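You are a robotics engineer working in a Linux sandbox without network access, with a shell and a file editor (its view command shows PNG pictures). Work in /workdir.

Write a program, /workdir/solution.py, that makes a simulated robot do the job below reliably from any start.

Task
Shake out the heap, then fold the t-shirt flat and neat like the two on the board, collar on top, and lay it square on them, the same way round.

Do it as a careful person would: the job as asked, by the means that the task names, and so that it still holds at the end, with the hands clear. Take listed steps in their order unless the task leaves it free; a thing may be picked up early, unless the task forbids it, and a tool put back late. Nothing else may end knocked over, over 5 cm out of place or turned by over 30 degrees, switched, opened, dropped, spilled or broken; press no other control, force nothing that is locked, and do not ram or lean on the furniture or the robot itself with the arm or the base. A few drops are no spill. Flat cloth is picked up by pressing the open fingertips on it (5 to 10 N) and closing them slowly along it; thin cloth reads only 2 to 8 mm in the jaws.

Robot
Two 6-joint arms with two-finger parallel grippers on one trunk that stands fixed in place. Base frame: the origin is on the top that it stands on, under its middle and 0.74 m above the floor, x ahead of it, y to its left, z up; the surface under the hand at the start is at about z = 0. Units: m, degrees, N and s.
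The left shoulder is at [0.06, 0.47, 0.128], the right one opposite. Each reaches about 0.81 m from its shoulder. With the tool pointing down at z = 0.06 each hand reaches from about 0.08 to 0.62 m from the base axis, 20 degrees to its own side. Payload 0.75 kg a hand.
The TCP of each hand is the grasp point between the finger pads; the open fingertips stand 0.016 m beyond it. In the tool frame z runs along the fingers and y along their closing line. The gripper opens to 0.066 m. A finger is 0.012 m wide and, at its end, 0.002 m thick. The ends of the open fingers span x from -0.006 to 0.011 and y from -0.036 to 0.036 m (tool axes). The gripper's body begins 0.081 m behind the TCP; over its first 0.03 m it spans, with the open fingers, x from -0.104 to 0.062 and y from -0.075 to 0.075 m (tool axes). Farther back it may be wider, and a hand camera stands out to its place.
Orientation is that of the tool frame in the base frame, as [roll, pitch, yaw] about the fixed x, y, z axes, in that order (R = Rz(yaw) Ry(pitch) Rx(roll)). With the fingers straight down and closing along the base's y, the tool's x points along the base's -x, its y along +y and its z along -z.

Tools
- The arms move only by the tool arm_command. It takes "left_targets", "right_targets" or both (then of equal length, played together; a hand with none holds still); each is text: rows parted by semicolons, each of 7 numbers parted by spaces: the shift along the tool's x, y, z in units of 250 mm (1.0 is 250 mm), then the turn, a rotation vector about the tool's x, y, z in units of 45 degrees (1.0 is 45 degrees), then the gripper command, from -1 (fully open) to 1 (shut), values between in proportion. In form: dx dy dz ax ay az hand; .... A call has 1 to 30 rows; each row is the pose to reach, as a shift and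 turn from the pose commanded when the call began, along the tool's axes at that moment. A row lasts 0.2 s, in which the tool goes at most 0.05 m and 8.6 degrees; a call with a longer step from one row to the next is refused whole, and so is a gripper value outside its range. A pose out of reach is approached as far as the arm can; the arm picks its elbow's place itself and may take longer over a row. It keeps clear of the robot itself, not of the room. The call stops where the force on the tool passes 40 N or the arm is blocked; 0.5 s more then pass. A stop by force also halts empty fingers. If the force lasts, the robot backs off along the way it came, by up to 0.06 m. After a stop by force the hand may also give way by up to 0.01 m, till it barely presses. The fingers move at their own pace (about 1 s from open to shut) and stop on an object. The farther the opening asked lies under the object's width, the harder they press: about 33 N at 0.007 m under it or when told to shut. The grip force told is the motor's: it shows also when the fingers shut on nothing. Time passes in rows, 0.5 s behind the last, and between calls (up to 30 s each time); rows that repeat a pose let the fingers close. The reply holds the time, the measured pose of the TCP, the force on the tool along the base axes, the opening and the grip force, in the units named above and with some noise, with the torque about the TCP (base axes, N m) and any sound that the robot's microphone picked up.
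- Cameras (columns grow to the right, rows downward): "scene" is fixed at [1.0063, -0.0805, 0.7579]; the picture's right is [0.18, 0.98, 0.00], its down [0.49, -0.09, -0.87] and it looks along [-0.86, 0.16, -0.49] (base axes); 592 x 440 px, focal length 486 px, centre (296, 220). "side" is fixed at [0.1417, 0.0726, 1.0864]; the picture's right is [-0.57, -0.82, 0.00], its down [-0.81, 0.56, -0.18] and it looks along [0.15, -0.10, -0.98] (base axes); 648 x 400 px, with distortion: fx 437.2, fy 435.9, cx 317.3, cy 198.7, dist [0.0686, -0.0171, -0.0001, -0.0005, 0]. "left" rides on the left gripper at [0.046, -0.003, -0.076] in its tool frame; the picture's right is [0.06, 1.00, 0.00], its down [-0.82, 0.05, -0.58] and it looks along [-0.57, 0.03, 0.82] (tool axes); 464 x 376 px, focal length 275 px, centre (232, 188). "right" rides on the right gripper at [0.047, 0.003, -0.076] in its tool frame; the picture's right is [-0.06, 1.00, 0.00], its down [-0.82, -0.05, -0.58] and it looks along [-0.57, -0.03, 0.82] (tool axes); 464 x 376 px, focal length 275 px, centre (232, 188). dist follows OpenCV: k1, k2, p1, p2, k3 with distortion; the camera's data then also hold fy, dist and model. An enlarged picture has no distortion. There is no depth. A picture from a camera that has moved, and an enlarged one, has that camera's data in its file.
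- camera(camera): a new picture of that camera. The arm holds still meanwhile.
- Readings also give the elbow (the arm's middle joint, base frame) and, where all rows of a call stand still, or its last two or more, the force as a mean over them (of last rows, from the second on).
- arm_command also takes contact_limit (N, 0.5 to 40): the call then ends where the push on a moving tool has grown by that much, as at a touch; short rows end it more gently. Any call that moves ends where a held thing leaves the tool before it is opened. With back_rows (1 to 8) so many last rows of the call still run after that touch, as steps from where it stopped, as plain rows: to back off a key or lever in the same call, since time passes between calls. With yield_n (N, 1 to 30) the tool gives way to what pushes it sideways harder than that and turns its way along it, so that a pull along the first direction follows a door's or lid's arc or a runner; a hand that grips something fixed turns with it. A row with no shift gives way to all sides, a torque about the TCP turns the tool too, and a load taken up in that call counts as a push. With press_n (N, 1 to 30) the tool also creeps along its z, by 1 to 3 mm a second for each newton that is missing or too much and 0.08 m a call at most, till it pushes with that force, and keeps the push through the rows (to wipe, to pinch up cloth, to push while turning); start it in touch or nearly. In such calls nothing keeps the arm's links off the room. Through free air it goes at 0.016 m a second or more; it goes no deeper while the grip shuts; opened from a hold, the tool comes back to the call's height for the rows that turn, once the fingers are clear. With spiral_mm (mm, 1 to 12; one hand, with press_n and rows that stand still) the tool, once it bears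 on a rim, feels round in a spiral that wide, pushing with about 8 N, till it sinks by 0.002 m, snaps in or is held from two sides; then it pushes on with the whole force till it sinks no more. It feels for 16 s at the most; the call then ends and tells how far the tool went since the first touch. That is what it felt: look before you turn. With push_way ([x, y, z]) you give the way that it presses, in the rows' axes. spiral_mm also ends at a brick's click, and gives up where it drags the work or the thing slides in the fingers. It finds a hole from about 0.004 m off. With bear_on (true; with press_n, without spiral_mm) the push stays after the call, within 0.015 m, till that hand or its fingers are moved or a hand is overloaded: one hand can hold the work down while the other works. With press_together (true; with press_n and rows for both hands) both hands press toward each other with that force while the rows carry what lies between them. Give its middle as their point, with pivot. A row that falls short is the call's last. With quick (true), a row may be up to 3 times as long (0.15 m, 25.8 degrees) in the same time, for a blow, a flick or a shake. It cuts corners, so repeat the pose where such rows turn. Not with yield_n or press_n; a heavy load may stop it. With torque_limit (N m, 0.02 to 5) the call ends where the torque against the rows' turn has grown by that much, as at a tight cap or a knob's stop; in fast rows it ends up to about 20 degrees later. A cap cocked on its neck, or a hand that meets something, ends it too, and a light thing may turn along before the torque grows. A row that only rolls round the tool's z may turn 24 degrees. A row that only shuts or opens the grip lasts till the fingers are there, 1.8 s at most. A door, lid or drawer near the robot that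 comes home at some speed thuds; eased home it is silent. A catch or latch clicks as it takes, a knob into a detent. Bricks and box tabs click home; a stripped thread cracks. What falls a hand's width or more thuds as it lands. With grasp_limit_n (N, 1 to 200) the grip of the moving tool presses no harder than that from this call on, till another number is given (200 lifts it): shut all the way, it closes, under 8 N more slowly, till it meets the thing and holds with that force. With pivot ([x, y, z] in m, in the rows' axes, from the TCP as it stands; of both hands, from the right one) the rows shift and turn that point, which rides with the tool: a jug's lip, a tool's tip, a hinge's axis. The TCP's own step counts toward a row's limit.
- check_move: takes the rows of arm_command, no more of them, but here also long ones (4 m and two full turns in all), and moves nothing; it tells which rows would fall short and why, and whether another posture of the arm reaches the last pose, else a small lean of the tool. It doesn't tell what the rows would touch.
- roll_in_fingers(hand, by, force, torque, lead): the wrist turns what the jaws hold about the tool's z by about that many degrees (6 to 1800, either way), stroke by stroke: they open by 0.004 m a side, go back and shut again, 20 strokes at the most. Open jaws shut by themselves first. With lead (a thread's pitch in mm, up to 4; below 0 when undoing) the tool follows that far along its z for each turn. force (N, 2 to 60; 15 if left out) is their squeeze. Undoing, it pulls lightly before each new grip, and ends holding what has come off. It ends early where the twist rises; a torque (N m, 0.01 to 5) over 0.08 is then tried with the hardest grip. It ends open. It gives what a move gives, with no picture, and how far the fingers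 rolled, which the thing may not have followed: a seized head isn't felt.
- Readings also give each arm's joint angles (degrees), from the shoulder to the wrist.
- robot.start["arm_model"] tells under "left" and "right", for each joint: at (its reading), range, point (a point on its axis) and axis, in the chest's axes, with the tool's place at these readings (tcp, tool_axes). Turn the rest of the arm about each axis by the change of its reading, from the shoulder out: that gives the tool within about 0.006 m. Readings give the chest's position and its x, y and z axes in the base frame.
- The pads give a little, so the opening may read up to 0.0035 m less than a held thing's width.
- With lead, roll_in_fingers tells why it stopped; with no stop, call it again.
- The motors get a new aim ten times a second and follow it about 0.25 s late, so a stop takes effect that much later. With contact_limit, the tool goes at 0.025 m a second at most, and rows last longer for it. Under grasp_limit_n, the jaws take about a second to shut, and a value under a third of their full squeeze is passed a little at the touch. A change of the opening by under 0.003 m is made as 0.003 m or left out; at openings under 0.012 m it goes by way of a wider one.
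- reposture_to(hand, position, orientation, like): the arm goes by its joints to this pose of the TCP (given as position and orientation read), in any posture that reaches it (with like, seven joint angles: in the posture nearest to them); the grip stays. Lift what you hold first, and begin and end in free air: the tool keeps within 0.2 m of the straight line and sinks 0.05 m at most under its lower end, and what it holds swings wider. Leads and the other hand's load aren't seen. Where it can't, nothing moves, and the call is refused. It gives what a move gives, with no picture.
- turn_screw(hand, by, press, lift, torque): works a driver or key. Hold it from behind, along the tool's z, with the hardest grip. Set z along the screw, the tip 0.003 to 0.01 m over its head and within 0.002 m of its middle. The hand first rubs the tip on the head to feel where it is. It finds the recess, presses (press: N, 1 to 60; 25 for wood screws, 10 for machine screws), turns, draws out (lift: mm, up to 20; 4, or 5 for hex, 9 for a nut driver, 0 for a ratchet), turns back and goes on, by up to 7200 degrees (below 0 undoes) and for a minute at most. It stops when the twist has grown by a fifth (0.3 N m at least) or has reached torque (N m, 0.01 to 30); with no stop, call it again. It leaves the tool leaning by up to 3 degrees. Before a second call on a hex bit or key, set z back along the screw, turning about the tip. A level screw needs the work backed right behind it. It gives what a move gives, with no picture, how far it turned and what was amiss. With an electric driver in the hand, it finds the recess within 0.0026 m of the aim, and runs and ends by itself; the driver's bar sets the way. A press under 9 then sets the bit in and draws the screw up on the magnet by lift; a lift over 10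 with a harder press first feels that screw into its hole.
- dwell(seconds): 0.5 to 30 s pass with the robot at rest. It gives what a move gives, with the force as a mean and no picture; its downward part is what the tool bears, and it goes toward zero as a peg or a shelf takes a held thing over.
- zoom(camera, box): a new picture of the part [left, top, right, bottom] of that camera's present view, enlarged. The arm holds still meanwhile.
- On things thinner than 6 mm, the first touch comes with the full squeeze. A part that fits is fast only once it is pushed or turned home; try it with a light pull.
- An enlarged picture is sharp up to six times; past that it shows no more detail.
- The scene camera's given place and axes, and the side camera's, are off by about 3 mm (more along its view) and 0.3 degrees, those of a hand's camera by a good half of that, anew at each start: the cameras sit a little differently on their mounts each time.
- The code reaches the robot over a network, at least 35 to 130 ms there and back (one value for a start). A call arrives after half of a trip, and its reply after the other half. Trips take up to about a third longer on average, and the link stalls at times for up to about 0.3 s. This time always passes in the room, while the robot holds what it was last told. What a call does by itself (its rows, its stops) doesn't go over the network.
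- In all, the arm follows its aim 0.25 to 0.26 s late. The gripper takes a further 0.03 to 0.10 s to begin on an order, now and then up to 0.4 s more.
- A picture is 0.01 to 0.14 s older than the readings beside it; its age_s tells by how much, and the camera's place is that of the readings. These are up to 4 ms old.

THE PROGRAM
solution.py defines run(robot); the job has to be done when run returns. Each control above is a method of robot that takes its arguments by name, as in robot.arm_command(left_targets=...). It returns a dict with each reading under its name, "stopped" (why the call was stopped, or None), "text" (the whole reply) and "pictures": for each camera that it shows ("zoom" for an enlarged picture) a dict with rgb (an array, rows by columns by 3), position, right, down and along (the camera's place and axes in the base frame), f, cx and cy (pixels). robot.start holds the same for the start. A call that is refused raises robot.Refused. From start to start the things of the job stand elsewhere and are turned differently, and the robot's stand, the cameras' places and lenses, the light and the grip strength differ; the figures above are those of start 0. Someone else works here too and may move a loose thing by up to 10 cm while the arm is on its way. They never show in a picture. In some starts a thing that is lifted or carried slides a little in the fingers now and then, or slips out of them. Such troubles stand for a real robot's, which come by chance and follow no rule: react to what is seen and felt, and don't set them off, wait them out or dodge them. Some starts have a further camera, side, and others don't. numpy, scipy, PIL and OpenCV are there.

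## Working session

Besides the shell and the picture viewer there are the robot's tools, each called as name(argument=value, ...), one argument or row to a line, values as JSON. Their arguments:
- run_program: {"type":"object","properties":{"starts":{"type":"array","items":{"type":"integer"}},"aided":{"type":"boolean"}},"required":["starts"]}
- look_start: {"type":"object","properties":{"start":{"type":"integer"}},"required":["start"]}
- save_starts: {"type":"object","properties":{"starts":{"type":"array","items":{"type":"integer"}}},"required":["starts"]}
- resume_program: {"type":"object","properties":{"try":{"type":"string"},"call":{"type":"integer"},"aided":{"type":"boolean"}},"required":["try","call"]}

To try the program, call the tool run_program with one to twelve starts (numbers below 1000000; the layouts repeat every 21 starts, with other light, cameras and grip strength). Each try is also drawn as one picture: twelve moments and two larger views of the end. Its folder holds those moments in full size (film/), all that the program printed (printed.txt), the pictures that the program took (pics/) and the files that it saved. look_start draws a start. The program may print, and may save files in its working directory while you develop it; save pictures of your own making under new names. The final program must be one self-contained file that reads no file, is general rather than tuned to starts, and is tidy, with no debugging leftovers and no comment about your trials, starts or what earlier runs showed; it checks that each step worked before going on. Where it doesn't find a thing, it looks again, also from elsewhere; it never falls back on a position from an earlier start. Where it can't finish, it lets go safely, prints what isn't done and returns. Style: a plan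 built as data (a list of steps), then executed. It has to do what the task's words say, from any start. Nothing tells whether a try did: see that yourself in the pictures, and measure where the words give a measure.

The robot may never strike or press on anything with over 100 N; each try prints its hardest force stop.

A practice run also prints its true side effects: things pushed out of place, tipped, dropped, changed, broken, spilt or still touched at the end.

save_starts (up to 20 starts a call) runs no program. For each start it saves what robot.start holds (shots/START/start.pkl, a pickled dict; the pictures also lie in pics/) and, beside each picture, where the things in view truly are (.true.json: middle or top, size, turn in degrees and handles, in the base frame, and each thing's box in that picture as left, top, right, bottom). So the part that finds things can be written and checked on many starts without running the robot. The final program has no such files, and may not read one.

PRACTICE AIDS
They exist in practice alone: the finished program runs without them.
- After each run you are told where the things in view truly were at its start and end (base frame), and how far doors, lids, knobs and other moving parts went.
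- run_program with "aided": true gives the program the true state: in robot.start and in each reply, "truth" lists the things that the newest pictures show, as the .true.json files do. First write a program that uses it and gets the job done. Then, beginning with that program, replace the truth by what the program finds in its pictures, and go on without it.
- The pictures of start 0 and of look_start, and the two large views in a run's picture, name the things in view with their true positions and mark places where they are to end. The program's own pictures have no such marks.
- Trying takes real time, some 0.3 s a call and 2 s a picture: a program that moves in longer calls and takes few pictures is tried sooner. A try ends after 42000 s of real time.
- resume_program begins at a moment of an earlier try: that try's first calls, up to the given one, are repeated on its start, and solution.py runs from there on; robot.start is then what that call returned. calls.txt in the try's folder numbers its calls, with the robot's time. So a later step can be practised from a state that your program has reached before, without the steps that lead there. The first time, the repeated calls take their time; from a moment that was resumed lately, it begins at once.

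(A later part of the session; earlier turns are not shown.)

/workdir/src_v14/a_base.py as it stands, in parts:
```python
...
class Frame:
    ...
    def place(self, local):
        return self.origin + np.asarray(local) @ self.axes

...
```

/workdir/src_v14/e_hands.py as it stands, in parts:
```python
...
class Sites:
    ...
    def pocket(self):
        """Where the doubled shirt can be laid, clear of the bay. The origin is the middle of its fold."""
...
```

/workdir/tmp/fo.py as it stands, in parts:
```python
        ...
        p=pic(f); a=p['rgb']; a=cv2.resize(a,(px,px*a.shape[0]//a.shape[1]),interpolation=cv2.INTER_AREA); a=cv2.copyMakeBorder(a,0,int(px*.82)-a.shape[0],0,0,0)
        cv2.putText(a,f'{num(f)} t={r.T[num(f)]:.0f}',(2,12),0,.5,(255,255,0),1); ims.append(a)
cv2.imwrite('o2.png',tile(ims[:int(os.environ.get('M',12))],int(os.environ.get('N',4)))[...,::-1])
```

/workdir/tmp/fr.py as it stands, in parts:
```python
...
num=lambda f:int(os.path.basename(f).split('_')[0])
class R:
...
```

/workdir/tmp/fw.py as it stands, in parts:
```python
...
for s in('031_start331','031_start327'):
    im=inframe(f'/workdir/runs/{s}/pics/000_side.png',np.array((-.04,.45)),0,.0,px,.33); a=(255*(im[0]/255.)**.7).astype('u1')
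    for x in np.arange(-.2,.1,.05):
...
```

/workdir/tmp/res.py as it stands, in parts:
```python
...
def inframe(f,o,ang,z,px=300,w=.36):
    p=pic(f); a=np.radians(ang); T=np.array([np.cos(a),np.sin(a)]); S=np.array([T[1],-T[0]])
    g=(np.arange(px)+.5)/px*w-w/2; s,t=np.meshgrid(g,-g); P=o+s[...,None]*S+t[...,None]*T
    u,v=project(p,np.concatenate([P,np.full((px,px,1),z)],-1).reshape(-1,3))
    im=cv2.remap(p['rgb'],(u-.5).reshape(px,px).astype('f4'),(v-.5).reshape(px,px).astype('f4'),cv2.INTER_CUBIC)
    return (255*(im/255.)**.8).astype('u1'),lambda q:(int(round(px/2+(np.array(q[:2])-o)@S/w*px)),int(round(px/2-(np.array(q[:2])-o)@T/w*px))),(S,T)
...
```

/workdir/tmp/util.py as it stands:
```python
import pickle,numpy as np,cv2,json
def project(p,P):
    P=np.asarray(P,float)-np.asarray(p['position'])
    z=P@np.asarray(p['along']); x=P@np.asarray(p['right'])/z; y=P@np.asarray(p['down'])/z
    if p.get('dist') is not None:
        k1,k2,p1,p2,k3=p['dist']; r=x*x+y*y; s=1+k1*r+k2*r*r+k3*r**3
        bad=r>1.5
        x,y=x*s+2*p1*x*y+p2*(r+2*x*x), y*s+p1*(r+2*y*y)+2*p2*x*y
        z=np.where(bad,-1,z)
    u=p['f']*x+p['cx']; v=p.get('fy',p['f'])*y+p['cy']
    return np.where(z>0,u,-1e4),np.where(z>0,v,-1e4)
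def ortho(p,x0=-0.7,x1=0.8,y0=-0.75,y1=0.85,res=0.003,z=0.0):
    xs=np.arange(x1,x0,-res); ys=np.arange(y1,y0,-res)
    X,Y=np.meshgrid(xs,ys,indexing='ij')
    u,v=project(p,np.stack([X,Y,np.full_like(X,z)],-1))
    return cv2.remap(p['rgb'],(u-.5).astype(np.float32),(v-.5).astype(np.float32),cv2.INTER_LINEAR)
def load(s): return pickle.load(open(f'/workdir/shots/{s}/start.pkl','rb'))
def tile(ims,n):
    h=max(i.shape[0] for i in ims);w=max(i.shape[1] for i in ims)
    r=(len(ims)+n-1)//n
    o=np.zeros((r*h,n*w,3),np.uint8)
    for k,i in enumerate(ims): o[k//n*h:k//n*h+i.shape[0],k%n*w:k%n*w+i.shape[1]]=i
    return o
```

```bash
cd /workdir; python dev/build.py final; cmp solution.py hist/final_v14.py && echo same
cat tmp/fn2.py; cat tmp/fe.py; cat tmp/fr.py; sed -n 236,292p src/g_job.py
```

```text
1603 lines
same
"""per lay of final runs: piece length, name-to-fold, outcome"""
from fr import *
import re
from multiprocessing import Pool
def one(run):
    out=[]
    r=R(run); G=r.G; J=r.job; E=J.eyes
    txt=open(f'/workdir/runs/{run}/printed.txt').read()
    T=[int(t) for t in re.findall(r'(\d+) s: check the cross fold',txt)]
    F=[int(t) for t in re.findall(r'(\d+) s: fold the sides',txt)]
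    I=[int(t) for t in re.findall(r'(\d+) s: check the shirt on',txt)]
    L=[f for f in r.fs if f.endswith('left.png') and pic(f)['position'][2]>.43 and np.linalg.norm(np.array(pic(f)['position'][:2])-G['LOOKOUT'][:2])<.1 and pic(f)['along'][2]<-.9]
    for t in I:
        t0=max(u for u in T if u<t); E.pile=None
        r.when(t0-.5); view=E.look(.008)
        name=G['lettering'](G['GRID'][view.marks],J.pocket.angle); fold,top=G['borders'](view,name,1,(-.055,.055)).mean(1)
        left,right=np.median(G['borders'](view,name,0,(-.1,-.08,-.06)),1)
        after=next(f for f in L if r.T[num(f)]>=t-.5); before=L[L.index(after)-1]; P=[]
        for f,z in((before,.05),(after,.075)):
            r.n=num(f); P.append(G['Portrait'](G['Glimpse'](E.sight('left',z-.005),E.tint,G['Frame'](G['BAY'].place((0,-.015)),-5),.05 if f==before else .1,G['LOOKOUT'][:3]),-5,z))
        b=G['Frame'](P[0].name.place(-G['NAME']),P[0].name.angle); o=P[1]; e=b.local(o.edge)*1000; e0=b.local(P[0].edge)*1000
        box=lambda e:np.percentile(e,(1,99),0).T.ravel().round().astype(int).tolist()
        a=inframe(after,b.origin,b.angle,.07,210,.34); im=a[0].copy(); im=np.clip((im.astype('f4')-np.median(im[70:-70,52:70],(0,1)))*1.8+(150,70,80),0,255).astype('u1'); cv2.polylines(im,[np.array([a[1](q) for q in G['corners'](b,G['FOLDED'])])],True,(0,255,0),1); cv2.putText(im,f'{run[-3:]} {t}',(2,12),0,.5,(0,0,255),1); cv2.imwrite(f'lk_{run[-3:]}_{t:04d}.png',im[...,::-1]); out.append((run[-3:],t,round((top-fold)*1000),round(-fold*1000),round(top*1000),round(left*1000),round(right*1000),box(e0),box(e),(b.local(o.name.origin)*1000).round().astype(int).tolist(),round(G['wrap'](o.name.angle-b.angle))))
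    return out
def safe(run):
    try: return one(run)
    except Exception as e: return [(run,repr(e))]
if __name__=='__main__':
    runs=sorted(os.path.basename(d) for d in glob.glob('/workdir/runs/032_*'))
    with Pool(6) as p: res=sum(p.map(safe,runs),[])
    import pickle; pickle.dump(res,open('fn.pkl','wb'))
    for x in res: print(*x)
"""fe.py RUN lanes (final builds): lookout after the lay (contrast raised) | last side-camera view of the pile | last scene view; + judge numbers"""
from res import *
from rep import build
G=build(); px=int(os.environ.get('PX',210)); ims=[]
class R:
    def __init__(s,d): s.d=d; s.start={'pictures':{c:0 for c in('side','scene') if os.path.exists(f'{d}/000_{c}.png')}}; s.room=[]; s.n=1
    def measured(s,h): return G['PARK'][h]
    def camera(s,camera):
        f=next(f for f in sorted(glob.glob(f'{s.d}/*_{camera}.png'),key=num) if num(f)>=s.n)
        return {'pictures':{camera:{k:(np.array(v) if isinstance(v,list) else v) for k,v in pic(f).items()}}}
num=lambda f:int(os.path.basename(f).split('_')[0])
for s in sys.argv[2:]:
    d=f'/workdir/runs/{sys.argv[1]}_start{s}/pics'; fs=sorted(glob.glob(d+'/*.png'),key=num)
    L=[f for f in fs if f.endswith('left.png') and pic(f)['position'][2]>.43 and num(f)]
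    r=R(d); E=G['Eyes'](r,r); E.survey(); E.pile=G['BAY']; P=[]
    for f,top in zip(L[-2:],(.05,.075)):
        r.n=num(f); P.append(G['Portrait'](G['Glimpse'](E.sight('left',top-.005),E.tint,G['BAY'],.1,G['LOOKOUT'][:3]),-5,top))
    b=G['Frame'](P[0].name.place(-G['NAME']),P[0].name.angle); o=P[1]; e=b.local(o.edge)*1000; e0=b.local(P[0].edge)*1000
    box=lambda e:np.percentile(e,(1,99),0).T.ravel().round().astype(int).tolist()
    print(s,'below',box(e0),'new',box(e),'off',(b.local(o.name.origin)*1000).round().astype(int).tolist(),f"turn {G['wrap'](o.name.angle-b.angle):.0f} shrink {o.shrinkage*1000:.1f} bow {o.bow*1000:.1f} mottle {o.mottle:.3f}")
    im=inframe(L[-1],b.origin,b.angle,.07,px,.34); a=im[0].copy()
    a=np.clip((a.astype('f4')-np.median(a[px//3:-px//3,px//4:px//3],(0,1)))*1.8+(150,70,80),0,255).astype('u1')
    cv2.polylines(a,[np.array([im[1](q) for q in G['corners'](b,G['FOLDED'])])],True,(0,255,0),1); cv2.putText(a,s,(2,12),0,.5,(0,0,255),1); ims.append(a)
    for cam in('side','scene'):
        f=[f for f in fs if f.endswith(cam+'.png')]
        if not f: ims.append(np.zeros_like(a)); continue
        p=pic(f[-1]); r.n=num(f[-1]); S=E.sight(cam,.06); m=G['largest'](S.coloured(E.tint)&(G['distance'](G['GRID'],(-.27,.16))<.27))
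        if not m.any(): ims.append(np.zeros_like(a)); continue
        c=G['GRID'][m].mean(0); u,v=project(p,np.array([[*c,.05]])); h=.19*p['f']/np.linalg.norm(np.r_[c,.05]-p['position'])
        ims.append(cv2.warpAffine(p['rgb'],np.array([[px/2/h,0,px/2-u[0]*px/2/h],[0,px/2/h,px/2-v[0]*px/2/h]]),(px,px),flags=cv2.INTER_CUBIC))
cv2.imwrite('o.png',tile(ims,int(os.environ.get('N',6)))[...,::-1])
"""offline replay of final-build runs. R(run,start): .job with eyes; .at(n) sets next picture number"""
from res import *
from rep import build
num=lambda f:int(os.path.basename(f).split('_')[0])
class R:
    def __init__(s,run,G=None):
        s.G=G=G or build(); s.d=f'/workdir/runs/{run}/pics'; s.n=1
        s.start=dict(pictures={c:0 for c in('side','scene') if os.path.exists(f'{s.d}/000_{c}.png')},time_s=0)
        for h in G['HANDS']: s.start.update({h+'_position':np.array([.3,.4,.3]),h+'_orientation':[180,0,180],h+'_opening':.066})
        s.job=J=G['Job'](s); J.arms.measured=lambda h:s.poses[h]; s.poses=dict(G['PARK']); J.arms.aim={h:p.copy() for h,p in G['PARK'].items()}; J.hands.park=lambda *a:0
        # picture number -> time
        s.fs=[f for f in sorted(glob.glob(s.d+'/*.png'),key=num) if num(f)]
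        T=[float(l.split()[1]) for l in open(f'/workdir/runs/{run}/calls.txt') if l.strip().endswith('camera')]; s.T={num(f):t for f,t in zip(s.fs,T)}; J.survey()
    def at(s,n): s.n=n; return s.job
    def when(s,t): return s.at(next(n for n,u in s.T.items() if u>=t))
    def camera(s,camera):
        f=s.last=next(f for f in s.fs if num(f)>=s.n and f.endswith(camera+'.png'))
        return {'pictures':{camera:{k:(np.array(v) if isinstance(v,list) else v) for k,v in pic(f).items()}}}
            return abreast(Frame(frame.place((grips.mean(), 0)), frame.angle), np.ptp(grips) + slack + STRETCH, t, z)

        self.hands.park()
        self.find_shirt()
        fold, poses, slack = self.by_middle()
        self.name_aim = fold.local(lettering(self.shirt.marks, self.shirt.angle).origin)[1]
        self.pinch(poses)
        grips, back = fold.local([poses[hand][:2] for hand in HANDS])[:, 0], LEAN_BACK * self.pocket.axes[1]
        self.hands.carry([stop(across(fold, 0, HANG), 0.2), stop(across(self.pocket, DRAW[0][0], HANG), 0.2, wrap(self.pocket.angle - fold.angle))])
        self.hands.carry([stop(across(self.pocket, t, z), 0.15, point=back) for t, z in DRAW], exact=True)

    def measure_piece(self):
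        """Find the doubled shirt: its length, and its frame, which begins at the fold and runs through the print."""
        view, lines = self.look(0.008), np.arange(-0.05, 0.111, 0.01)
        require(area(view.marks) > 0.75 * PRINT_AREA, 'the front of the shirt does not show')
        name = lettering(GRID[view.marks], self.pocket.angle)
        skew = np.degrees(np.polyfit(lines, borders(view, name, 1, lines)[0], 1)[0])
        frame = Frame(name.origin, name.angle + skew / 2)
        fold, top = borders(view, frame, 1, (-0.055, 0.055)).mean(1)
        self.piece, self.name_height = Frame(frame.place((0, fold)), frame.angle), -fold
        self.fold_drift = HEED * np.clip(self.name_height - self.name_aim, -ASTRAY, ASTRAY)
        require(abs(top - fold - FOLDED[1]) < 0.022 and abs(skew) < 10, 'the shirt is not doubled square')
        self.grips = np.minimum(FOLD_GRIPS, borders(view, self.piece, 1, [SIDE_FOLD])[1] - OVERHANG) - (0, 0.018 * self.retakes)
        require(borders(view, self.piece, 0, self.grips)[1].min() > SIDE_FOLD + 0.025, 'the side of the shirt is not spread')

    def fetch(self):
        """Bring the board to where both hands reach it, and see how its shirts lie."""
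        self.board.find()
        self.board.home = self.board.home or self.eyes.pile
        edge = outline(self.view.cloth)[::10]
        self.board.bring(BAY, 0.018, 8, edge[distance(edge, BAY.origin) < 0.22])
        self.model = self.board.portrait()

    def pinch_through(self, poses):
        """Pinch the doubled shirt and raise it a little. If the right hand has too little for all four layers, smooth the cloth out again."""
        def level(z):
            return leg({hand: changed(self.arms.aim[hand], z=z) for hand in HANDS}, 0.1)

        self.pinch(poses)
        with contextlib.suppress(Trouble):
            self.arms.move(level(0.035), dict(level(0.035), rows=2), strictly=True)
        if self.arms.holds('left') and self.arms.reading['right_opening'] > FOUR_LAYERS or self.retakes == RETAKES:
            return
        self.retakes += 1
        self.arms.move(level(0.008), strictly=True)
        self.arms.move(leg({hand: changed(self.arms.aim[hand], opening=DEEP_PINCH) for hand in HANDS}), press_n=7)
        raise Miss('not all the layers were caught')

    def fold_sides(self):
        """Hang the doubled shirt from the line of its right fold, lay it to and fro on the pile, and pat its edges down."""
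        def ways(grips):
            def over(s, z):
                return lengthwise(pile, self.foot[0] + s, self.foot[1] + taut, PILE_TOP + z)

            taut = grips + (-TAUT / 2, TAUT / 2)
            lift = [stop(lengthwise(piece, 0.07, taut, 0.2), 0.25), stop(lengthwise(piece, 0.05, taut, 0.46), 0.25),
                    stop(over(0.08, 0.42), 0.2, wrap(pile.angle - piece.angle))]
```

```bash
cd /workdir/tmp; rm -f lk_*.png; sed -i "s/032_\*/033_*/; s/round(G\['wrap'\](o.name.angle-b.angle))))/round(G['wrap'](o.name.angle-b.angle)),f'shr {o.shrinkage*1000:.1f} bow {o.bow*1000:.1f} mot {o.mottle:.3f}',J.pocket.origin.round(3).tolist(),J.pocket.angle))/" fn2.py; nproc; time python fn2.py; python -c "
from util import tile
import glob,cv2
cv2.imwrite('o.png',tile([cv2.imread(f) for f in sorted(glob.glob('lk_*.png'))],6))"
```

```text
2
350 268 253 125 128 -179 204 [-107, 105, -119, 121] [-99, 113, -131, 127] [2, -4] -2 shr -0.3 bow -1.1 mot 0.014 [0.22, 0.093] -7
353 295 238 124 114 -157 224 [-104, 109, -120, 119] [-99, 111, -126, 115] [2, -1] 7 shr 0.4 bow -3.7 mot 0.040 [0.185, 0.15] -16
353 696 248 143 105 -219 208 [-117, 215, -201, 190] [-122, 163, -208, 80] [20, -47] -38 shr 0.8 bow -1.7 mot 0.018 [0.185, 0.15] -16
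353 1090 252 144 107 -215 184 [-274, 130, -187, 130] [-151, 144, -185, 101] [-21, -34] 48 shr -3.2 bow -4.3 mot 0.015 [0.185, 0.15] -16
357 324 258 111 147 -181 197 [-105, 103, -120, 118] [-99, 113, -125, 124] [7, -13] -1 shr -2.0 bow -3.1 mot 0.013 [0.228, 0.135] -14
358 228 254 144 109 -200 187 [-108, 104, -119, 119] [-101, 111, -123, 123] [-6, 22] -2 shr -0.1 bow 1.2 mot 0.022 [0.228, 0.13] -17
359 357 260 155 104 -189 231 [-106, 105, -118, 122] [-114, 102, -133, 128] [-2, 23] -2 shr -2.5 bow -3.8 mot 0.015 [0.228, 0.12] -13
360 290 259 146 113 -185 194 [-105, 107, -121, 120] [-107, 113, -123, 135] [-1, 35] -8 shr -1.8 bow -1.0 mot 0.018 [0.233, 0.123] -14
361 472 248 143 105 -183 161 [-105, 109, -122, 119] [-111, 112, -120, 141] [5, 52] -8 shr -2.9 bow -2.6 mot 0.035 [0.263, 0.15] -30
361 979 242 131 111 -178 191 [-104, 109, -120, 118] [-101, 120, -120, 134] [8, 38] -7 shr -0.1 bow -2.8 mot 0.045 [0.263, 0.15] -30
362 604 263 158 105 -168 181 [-105, 104, -119, 118] [-116, 108, -124, 134] [7, 51] -8 shr -1.7 bow 0.7 mot 0.019 [0.233, 0.188] -20
363 255 252 129 123 -178 186 [-109, 105, -120, 125] [-117, 101, -129, 126] [-2, 9] -2 shr -3.3 bow 1.8 mot 0.016 [0.24, 0.13] -20
364 396 243 126 117 -174 176 [-104, 107, -122, 118] [-106, 115, -120, 128] [-11, 14] -3 shr 2.1 bow 0.7 mot 0.021 [0.23, 0.158] -20
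365 423 258 140 117 -189 184 [-105, 108, -121, 123] [-110, 113, -124, 140] [1, 21] -4 shr 1.2 bow -0.3 mot 0.018 [0.22, 0.138] -14
366 402 242 132 110 -181 191 [-108, 103, -119, 117] [-108, 107, -140, 117] [12, -2] -5 shr 2.1 bow 2.3 mot 0.014 [0.235, 0.17] -20
366 785 252 133 119 -186 185 [-107, 104, -116, 118] [-102, 108, -133, 124] [20, 4] -9 shr -1.1 bow 2.8 mot 0.016 [0.235, 0.17] -20
real	0m10.899s
user	0m18.667s
sys	0m1.111s
```

View /workdir/tmp/o.png

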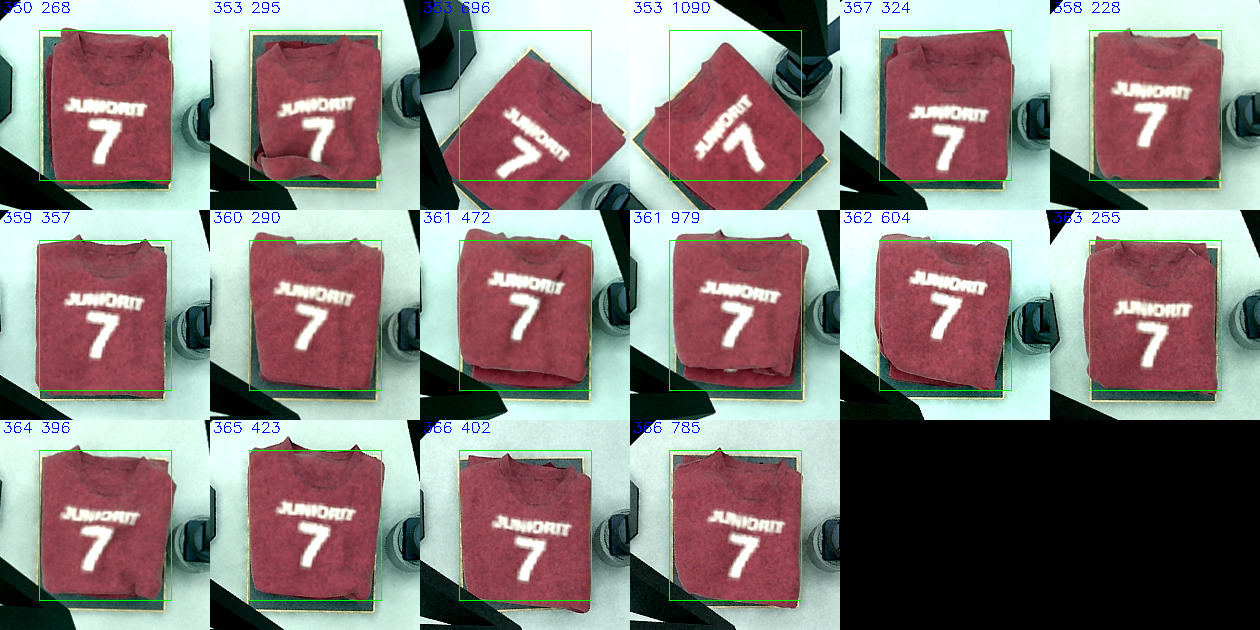

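```bash
cd /workdir/tmp; cat > g1.py <<'EOF'
from fr import *
r=R('033_start353'); G=r.G
L=[f for f in r.fs if f.endswith('left.png') and pic(f)['position'][2]>.43 and np.linalg.norm(np.array(pic(f)['position'][:2])-G['LOOKOUT'][:2])<.1 and pic(f)['along'][2]<-.9]
ims=[]
for f in L:
    a=pic(f)['rgb'].copy(); cv2.putText(a,f'{num(f)} t={r.T[num(f)]:.0f}',(2,20),0,.7,(255,0,0),2); ims.append(cv2.resize(a,None,fx=.8,fy=.8)); print(f,np.round(pic(f)['position'],3))
cv2.imwrite('o.png',tile(ims,3)[...,::-1])
EOF
python g1.py; cat ../src/d_shape.py; cat fq.py
```

```text
/workdir/runs/033_start353/pics/158_left.png [-0.092  0.187  0.493]
/workdir/runs/033_start353/pics/179_left.png [-0.096  0.196  0.494]
/workdir/runs/033_start353/pics/378_left.png [-0.096  0.191  0.491]
/workdir/runs/033_start353/pics/398_left.png [-0.093  0.194  0.494]
/workdir/runs/033_start353/pics/595_left.png [-0.095  0.186  0.488]
/workdir/runs/033_start353/pics/614_left.png [-0.095  0.193  0.494]
def inside(polygon, points):
    """How deep the points lie in a polygon and its mirror image."""
    contour = polygon.astype(np.float32)
    return np.array([cv2.pointPolygonTest(contour, (abs(float(s)), float(t)), True) for s, t in points])


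SAMPLES = lattice(0.31, 0.29, 0.0125)
IN_BODY = inside(np.vstack([BODY, (-0.1, 0.2), (-0.1, HEM)]), SAMPLES)
IN_SLEEVE = inside(SLEEVE, SAMPLES) > 0
SLEEVE_SWING = (distance(np.column_stack([abs(SAMPLES[:, 0]), SAMPLES[:, 1]]), (0.15, 0.125)) < 0.135) & (abs(SAMPLES[:, 0]) > 0.135)
WEIGHTS = np.select([IN_BODY > 0, IN_SLEEVE, SLEEVE_SWING, IN_BODY > -0.06], [1, 0.6, 0, -1])


class Tip:
    """A corner of the cloth: where to pinch it, the way into the cloth, how far it stands out, and its two straight edges.
    Only the hem has square corners with two long edges."""

    def __init__(self, grip, inward, boldness=0.0, edges=((0, 0), (0, 0))):
        self.grip, self.inward, self.boldness, self.ways = grip, inward, boldness, unit(edges)
        self.skew, self.leg = abs(self.ways[0] @ self.ways[1]), distance(edges, 0).min()
        self.is_square = self.skew < 0.27 and self.leg > 0.06
        self.is_hem = self.is_square and self.leg > 0.135


def span_hem(view, a, b):
    """Whether two corners are about square and joined by a straight edge as long as the hem."""
    depths = lookup(view.depth, np.linspace(a.grip, b.grip, 12)[1:-1])
    straight = depths.min() > 0.006 and depths.max() < 0.045
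    return straight and max(a.skew, b.skew) < 0.42 and min(a.leg, b.leg) > 0.075 and 0.225 < distance(a.grip, b.grip) < 0.33


def straight_start(line):
    """The longest straight stretch at the start of a line."""
    for end in range(8, len(line)):
        if from_segment(line[:end], line[0], line[end]).max() > 0.011:
            return line[end - 1] - line[0]
    return line[-1] - line[0]


def tips(view):
    """The corners of the outline that can be pinched on the free table, the boldest first."""
    edge = outline(depth_in(view.depth > 0.004) > -0.004)[::2]
    cloth = GRID[::2, ::2][view.cloth[::2, ::2]]
    apart = distance(edge[:, None], cloth)
    boldness = sum(0.5 - (apart < radius).sum(1) * (2 * CELL) ** 2 / (np.pi * radius ** 2) for radius in (0.04, 0.08))
    places, found = [], []
    for i in np.argsort(-boldness):
        if boldness[i] > 0.12 and all(distance(edge[i], place) > 0.07 for place in places):
            places.append(edge[i])
            inward = unit(cloth[apart[i] < 0.05].mean(0) - edge[i])
            grips = edge[i] + np.outer(INSET + np.arange(0, 0.031, 0.005), inward)
            edges = [straight_start(np.roll(edge, -i, 0)), straight_start(np.roll(edge, -i - 1, 0)[::-1])]
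            found += [Tip(grip, inward, boldness[i], edges) for grip in grips[lookup(view.room, grips) > 0.012][:1]]
    return found


class Shirt(Frame):
    """The shirt's pattern laid over a view, and how well it fits. It is sought near a frame, if one is given.
    The part that would lie in the unseen region is known to be gathered or folded in."""

    def __init__(self, view, near, unseen):
        evidence = cv2.GaussianBlur((view.cloth * 1.0 - view.bare) * ~unseen, (0, 0), 2)
        used = WEIGHTS != 0

        def rate(place):
            return lookup(evidence, place(SAMPLES[used])) @ WEIGHTS[used] / (WEIGHTS[used] > 0).sum()

        def fitted(frame):
            frame, _ = best_frame(rate, frame.origin, frame.angle + np.arange(-15, 16, 3), 0.048, 0.012)
            return best_frame(rate, frame.origin, frame.angle + np.arange(-3, 3.1, 1), 0.009, 0.003)

        def merit(fit):
            frame, rating = fit
            return rating + (np.clip(3 * frame.local(self.marks.mean(0))[1], -0.15, 0.15) if self.face_up else 0)

        self.marks = GRID[view.marks]
        self.face_up = area(view.marks) > 0.0005
        first = fitted(near or best_frame(rate, view.middle, range(0, 360, 10), 0.06, 0.02)[0])
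        turned = fitted(Frame(first[0].place((0, HEM + COLLAR)), first[0].angle + 180))
        frame, _ = first if merit(first) + 0.15 * (near is not None) >= merit(turned) else turned
        super().__init__(frame.origin, frame.angle)
        places = self.place(SAMPLES)
        cloth, bare = lookup(view.cloth, places), lookup(view.bare, places)
        counted = ~lookup(unseen, places)
        body = (IN_BODY > 0) & counted
        self.shown = body.sum() / (IN_BODY > 0).sum() + 0.3 * (near is not None)
        self.lacking = (bare & body).sum() / body.sum()
        self.covered = (cloth & body).sum() / body.sum()
        self.stray = (cloth & (lookup(view.room, places) > 0) & counted & (IN_BODY < -0.015) & ~SLEEVE_SWING).sum() / body.sum()
        rim = abs(view.depth - INSET + 0.004) < 0.002
        self.rim, self.cramped = self.local(GRID[rim]), np.maximum(0.05 - view.room[rim], 0)

    def is_open(self):
        return self.shown > 0.82 and self.lacking < 0.2 and self.covered > 0.7 and self.stray < 0.03

    def side_grips(self, side, inboard, access):
        """Where to pinch the hem, within a hand's access, and the shoulder on that side, that much nearer the neck than usual."""
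        hem, shoulder = (SIDE_GRIPS + [(0, 0), (-inboard, 0.3 * inboard)]) * (side, 1)
        costs = (lookup(access, self.place(self.rim)) < 0) - self.rim @ (0.5 * side, -0.8), 1.5 * self.cramped
        grips = self.rim[[np.argmin(distance(self.rim, ideal) + cost) for ideal, cost in zip((hem, shoulder), costs)]]
        require((distance(grips, [hem, shoulder]) < (0.09, 0.07)).all(), 'the edge of the shirt is not there')
        return self.place(grips)


def borders(view, frame, axis, lines):
    """Where the cloth begins and ends along one axis of the frame, on lines at those places on the other axis."""
    along = np.arange(-0.3, 0.3, 0.001)
    covered = lookup(view.cloth, frame.origin + along[:, None, None] * frame.axes[axis] + np.outer(lines, frame.axes[1 - axis]))
    return np.array([along[covered.argmax(0)], along[::-1][covered[::-1].argmax(0)]])


def lettering(marks, about):
    """The frame of the print, which is turned by about that angle: along its line of letters, and over the number below."""
    def line(angle):
        ts = marks @ heading(angle)
        return ts[ts >= np.median(ts)]

    angle = min(about + np.arange(-40, 40.1, 0.5), key=lambda angle: line(angle).std())
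    s, t = Frame((0, 0), angle).local(marks).T
    level = np.percentile(line(angle), (2, 98)).mean()
    number = s[t <= max(level - 0.02, t.min())]
    return Frame(Frame((0, 0), angle).place((np.percentile(number, (2, 98)).mean(), level)), angle)
"""fq.py RUN_startS t0:t1 ..: top views (side over scene) of every look in these spans, final builds; skips looks < GAP s apart"""
from fr import *
r=R(sys.argv[1]); px=int(os.environ.get('PX',160)); ims=[]; GAP=float(os.environ.get('GAP',1.5))
for a in sys.argv[2:]:
    t0,t1=map(float,a.split(':')); last=-9
    for f in r.fs:
        t=r.T[num(f)]
        if f.endswith('scene.png') and t0<=t<=t1 and t-last>GAP:
            last=t; c=np.array(eval(os.environ.get('C','(.21,.13)'))); w=float(os.environ.get('W',.72)); im=inframe(f,c,0,.005,px,w)[0]; g=f.replace(f'{num(f):03d}_scene',f'{num(f)-1:03d}_side')
            if os.path.exists(g): i2=inframe(g,c,0,.005,px,w)[0]; k=cv2.erode((i2.max(2)>0).astype('u1'),np.ones((3,3)))>0; im[k]=i2[k]
            im=im.copy(); cv2.putText(im,f'{t:.0f}',(2,12),0,.45,(255,255,0),1); ims.append(im)
cv2.imwrite('o.png',tile(ims,int(os.environ.get('N',8)))[...,::-1]); print(len(ims))
```

View /workdir/tmp/o.png

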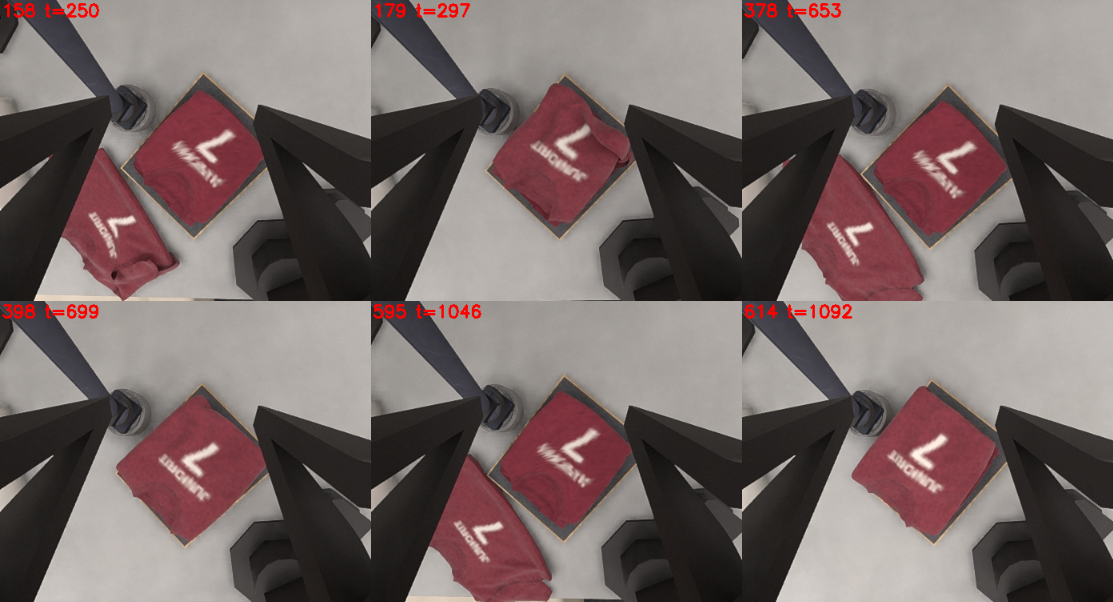

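```bash
cd /workdir/tmp; grep -n "def largest" -A8 ../src/*.py; grep -n "def blobs" -A6 ../src/*.py;  grep -n "def closed" -A4 ../src/*.py; grep -n "FOLD_GRIPS\|FOOT_OF_PILE\|NAME_HEIGHT\|^FOLDED\|SIDE_FOLD =\|^BAY\|FOUR_LAYERS =" ../src/a_base.py ../src/e_hands.py ../src/b_arms.py; sed -n 155,229p ../src/e_hands.py
cat > g2.py <<'EOF'
from fr import *
import re
ims=[]
for s,k in((361,0),(361,1),(362,0),(360,0),(366,0),(366,1)):
    run=f'033_start{s}'; r=R(run); G=r.G; J=r.job
    txt=open(f'/workdir/runs/{run}/printed.txt').read()
    F=[int(t) for t in re.findall(r'(\d+) s: fold the sides',txt)][k]; I=[int(t) for t in re.findall(r'(\d+) s: check the shirt on',txt)][k]
    fs=[f for f in r.fs if F-1<=r.T[num(f)]<=I+4]
    print(s,[(num(f),f.split('_')[-1][:-4],r.T[num(f)]) for f in fs])
    cams=[f for f in fs if f.endswith('side.png')] or [f for f in fs if f.endswith('scene.png')]
    a=inframe(cams[0],J.pocket.place((0,.12)),J.pocket.angle,.008,300,.56)[0].copy(); cv2.putText(a,f'{s} {F}',(2,14),0,.5,(255,255,0),1); ims.append(a)
    f=[f for f in fs if f.endswith('left.png')][-1]; a=inframe(f,G['BAY'].place((0,-.015)),-5,.07,300,.34)[0]; ims.append(np.clip(a.astype('f4')*1.5,0,255).astype('u1'))
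cv2.imwrite('o.png',tile(ims,4)[...,::-1])
EOF
python g2.py
```

```text
../src/a_base.py:123:def largest(mask, weight=None):
../src/a_base.py-124-    labels, count = ndimage.label(mask)
../src/a_base.py-125-    if not count:
../src/a_base.py-126-        return mask
../src/a_base.py-127-    return labels == 1 + np.argmax(ndimage.sum(mask if weight is None else weight, labels, range(1, count + 1)))
../src/a_base.py-128-
../src/a_base.py-129-
../src/a_base.py-130-def hull(mask):
../src/a_base.py-131-    return painted(cv2.convexHull(GRID[mask].astype(np.float32))[:, 0]) if mask.any() else mask
../src/c_eyes.py:73:def blobs(mask, least):
../src/c_eyes.py-74-    labels, count = ndimage.label(mask)
../src/c_eyes.py-75-    return [labels == i for i in 1 + np.flatnonzero(np.bincount(labels.ravel())[1:] * CELL ** 2 > least)]
../src/c_eyes.py-76-
../src/c_eyes.py-77-
../src/c_eyes.py-78-def outline(mask):
../src/c_eyes.py-79-    contours, _ = cv2.findContours(mask.astype(np.uint8), cv2.RETR_EXTERNAL, cv2.CHAIN_APPROX_NONE)
../src/c_eyes.py:67:def closed(mask, by):
../src/c_eyes.py-68-    """The mask with its narrow gaps and small holes filled."""
../src/c_eyes.py-69-    labels, _ = ndimage.label(depth_in(grown(mask, by)) <= by)
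../src/c_eyes.py-70-    return mask | (labels == 0) | (np.bincount(labels.ravel()) * CELL ** 2 < 0.006)[labels]
../src/c_eyes.py-71-
../src/a_base.py:32:FOLDED, PILE_TOP, THICKNESS = np.array([0.215, 0.244]), 0.05, 0.025
../src/a_base.py:35:DEEP_PINCH, FOUR_LAYERS = 0.055, 0.0047  # the doubled shirt is pinched from this opening, and keeps the jaws that far apart
../src/a_base.py:37:SIDE_FOLD, FOOT_OF_PILE = 0.099, -0.117  # the line by which it is lifted onto the pile, and where its cross fold belongs there
../src/a_base.py:38:NAME_HEIGHT = 0.14  # with its letters farther from the cross fold, the shirt is too long for the pile and overhangs at both ends
../src/a_base.py:39:FOLD_GRIPS = np.array([0.022, 0.19])  # a side fold is held that far from the cross fold, at the most
../src/a_base.py:152:BAY = Frame((0.015, 0.18), -5)  # beside the mast, where both hands reach the pile
../src/e_hands.py:228:        needs += [(self.access[hand], (SIDE_FOLD, t), 0.02) for hand, t in zip(HANDS, FOLD_GRIPS)]

class Sites:
    """Finds the places on the table that leave the most room for each piece of work."""

    def __init__(self, eyes):
        self.room, self.sweep = eyes.room, eyes.sweep
        self.off_robot = 4 * np.min([distance(GRID, 0) - MAST_FOOT, *(distance(GRID, foot[:2]) - 0.08 for foot in SHOULDER.values())], 0)
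        self.access = {hand: self.access_map(hand) for hand in HANDS}
        self.reach = {hand: 0.75 - distance(GRID, SHOULDER[hand][:2]) for hand in HANDS}
        self.middle = GRID.reshape(-1, 2)[np.min([self.room, *self.access.values()], 0).argmax()]

    def access_map(self, hand):
        """How deep each place lies in the part of the table where the hand can pinch."""
        places = raised(GRID[3::6, 3::6].reshape(-1, 2), 0.005)
        good = np.zeros(len(places), bool)
        for tilt, roll in ((0, 0), (0, 90), (20, 0), (40, 0)):
            good |= clearance(hand, np.hstack([places, np.tile((tilt, 0, roll, 0), (len(places), 1))]), []) > 0
        return np.minimum(2 * depth_in(np.kron(good.reshape(CELLS // 6, -1), np.ones((6, 6))) > 0), self.room - 0.015)

    def roomiest(self, needs, angles, reach):
        """The frame that best meets needs of (map, local places, least depth), and the margin that is left."""
        def rate(place):
            margins = [lookup(field, place(points)).min(1) - least for field, points, least in needs]
            return -0.01 * np.log(np.exp(np.divide(margins, -0.01).clip(-50, 50)).sum(0))

        frame, _ = best_frame(rate, self.middle, angles, reach, 0.025)
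        return best_frame(rate, frame.origin, frame.angle + np.arange(-6, 7, 3), 0.02, 0.005)

    @functools.cache
    def lane(self, hand):
        """Where one hand can trail the shirt along the table. It ends at the origin, and t runs to the tail."""
        tail = lattice(0.06, 0.09, 0.045) + (0, TRAIL - 0.02)
        return self.roomiest([(self.room, np.vstack([tail, lattice(0.05, 0.1, 0.05) + (0, 0.18)]), 0), (self.room, (0, 0), 0.03),
                              (self.access[hand], (0, 0), 0), (self.reach[hand], (0, TRAIL), 0.02),
                              (self.access[other(hand)], tail, 0)], range(-70, 1, 10) if hand == 'left' else range(40, 111, 10), 0.4)[0]

    def drawing_needs(self, width, run):
        """What it takes for both hands, that far apart, to draw the shirt that far to the origin."""
        needs = [(self.off_robot, lattice(width / 2, 0.1, 0.02) + (0, 0.1), 0), (self.sweep, lattice(0.16, 0.15, 0.05) + (0, 0.2), -0.025)]
        for hand, s in zip(HANDS, (-width / 2, width / 2)):
            needs += [(self.access[hand], (s, 0), 0), (self.room, (s, 0), 0), (self.reach[hand], (s, run), 0.02),
                      (-3 * self.reach[hand], lattice(0.01, 0.15, 0.05) + (s, 0.2), -3 * 0.62)]
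        return needs

    @functools.cache
    def landing(self, width):
        """Where both hands can draw the shirt out. They end on either side of the origin, and t runs to the tail."""
        left, right = (-0.17, 0.23), (0.18, 0.23)
        needs = [(self.sweep, [(0.15, 0.3), (0.15, 0.4)], 0.02), (self.sweep, lattice(0.01, 0.08, 0.04) + right - (0, 0.08), 0.035), (self.room, (-0.154, 0.27), 0.005),
                 (self.access['right'], right, 0), (self.access['left'], [left, right], 0)]
        return self.roomiest(needs + self.drawing_needs(width, 0.36), range(5, 46, 10), 0.25)[0]

    def runway(self):
        """Where the shirt can be drawn out by its hem, to be taken by its middle or by its right side next."""
        hem, shoulder = SIDE_GRIPS - (0, SIDE_GRIPS[0, 1])
        needs = [(self.sweep, lattice(SIDE, 0.04, 0.04) + (0, 0.4), -0.02), (self.access['left'], [hem, (-0.145, 0.21)], 0.01),
                 (self.access['right'], shoulder, 0.01), (self.sweep, shoulder, 0.055)]
        return self.roomiest(needs + self.drawing_needs(HEM_HOLD, 0.36), range(-15, 46, 10), 0.25)[0]

    def berth(self):
        """Where the shirt can lie flat, its hem toward the left arm, so that both its sides can be pinched."""
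        body = lattice(0.16, 0.22, 0.04) + (0, MIDWAY)
        needs = [(self.off_robot, body, 0), (self.sweep, np.vstack([body, (0.25, 0.12)]), -0.015), (2 * self.room, 0.9 * body, 0.03)]
        needs += [(self.access[hand], [(s, MIDWAY), end], 0.02) for hand, s, end in zip(HANDS, (-0.14, 0.14), SIDE_GRIPS)]
        return self.roomiest(needs, range(-75, -34, 10), 0.15)[0]

    def pocket(self):
        """Where the doubled shirt can be laid, clear of the bay. The origin is the middle of its fold."""
        off_bay = depth_in(~painted(corners(BAY, BOARD)))
        piece = np.vstack([lattice(SIDE, 0.1, 0.04) + (0, 0.1), (0.26, 0.15)])
        needs = [(off_bay, piece, 0.015), (self.off_robot, piece, 0), (self.sweep, np.vstack([piece, lattice(0.12, 0.01, 0.04) + (0, RUN_UP)]), -0.01),
                 (self.room, [(-0.09, 0), (-0.09, 0.16), (-0.04, FOLDED[1])], 0), (self.reach['left'], (-0.145, RUN_UP), 0.08),
                 (-self.reach['left'], (-0.145, 0), -0.52), (self.access['right'], (0.145, 0), 0)]
        needs += [(self.access[hand], (SIDE_FOLD, t), 0.02) for hand, t in zip(HANDS, FOLD_GRIPS)]
        return self.roomiest(needs, range(-50, -9, 10), 0.25)[0]
361 [(246, 'left', 424.9), (248, 'side', 427.3), (249, 'scene', 427.5), (252, 'side', 434.8), (253, 'scene', 435.0), (266, 'left', 474.9)]
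361 [(512, 'left', 934.3), (514, 'side', 937.0), (515, 'scene', 937.2), (518, 'side', 943.6), (519, 'scene', 943.8), (531, 'left', 981.4)]
362 [(335, 'left', 556.2), (337, 'side', 558.5), (338, 'scene', 558.7), (341, 'side', 565.6), (342, 'scene', 565.8), (355, 'left', 606.5)]
360 [(161, 'left', 249.3), (163, 'side', 251.6), (164, 'scene', 251.7), (167, 'side', 258.9), (168, 'scene', 259.1), (182, 'left', 292.9)]
366 [(221, 'left', 358.3), (223, 'side', 360.6), (224, 'scene', 360.8), (227, 'side', 367.7), (228, 'scene', 367.8), (241, 'left', 404.6)]
366 [(435, 'left', 740.8), (437, 'side', 743.2), (438, 'scene', 743.3), (441, 'side', 750.3), (442, 'scene', 750.4), (454, 'left', 787.4)]
```

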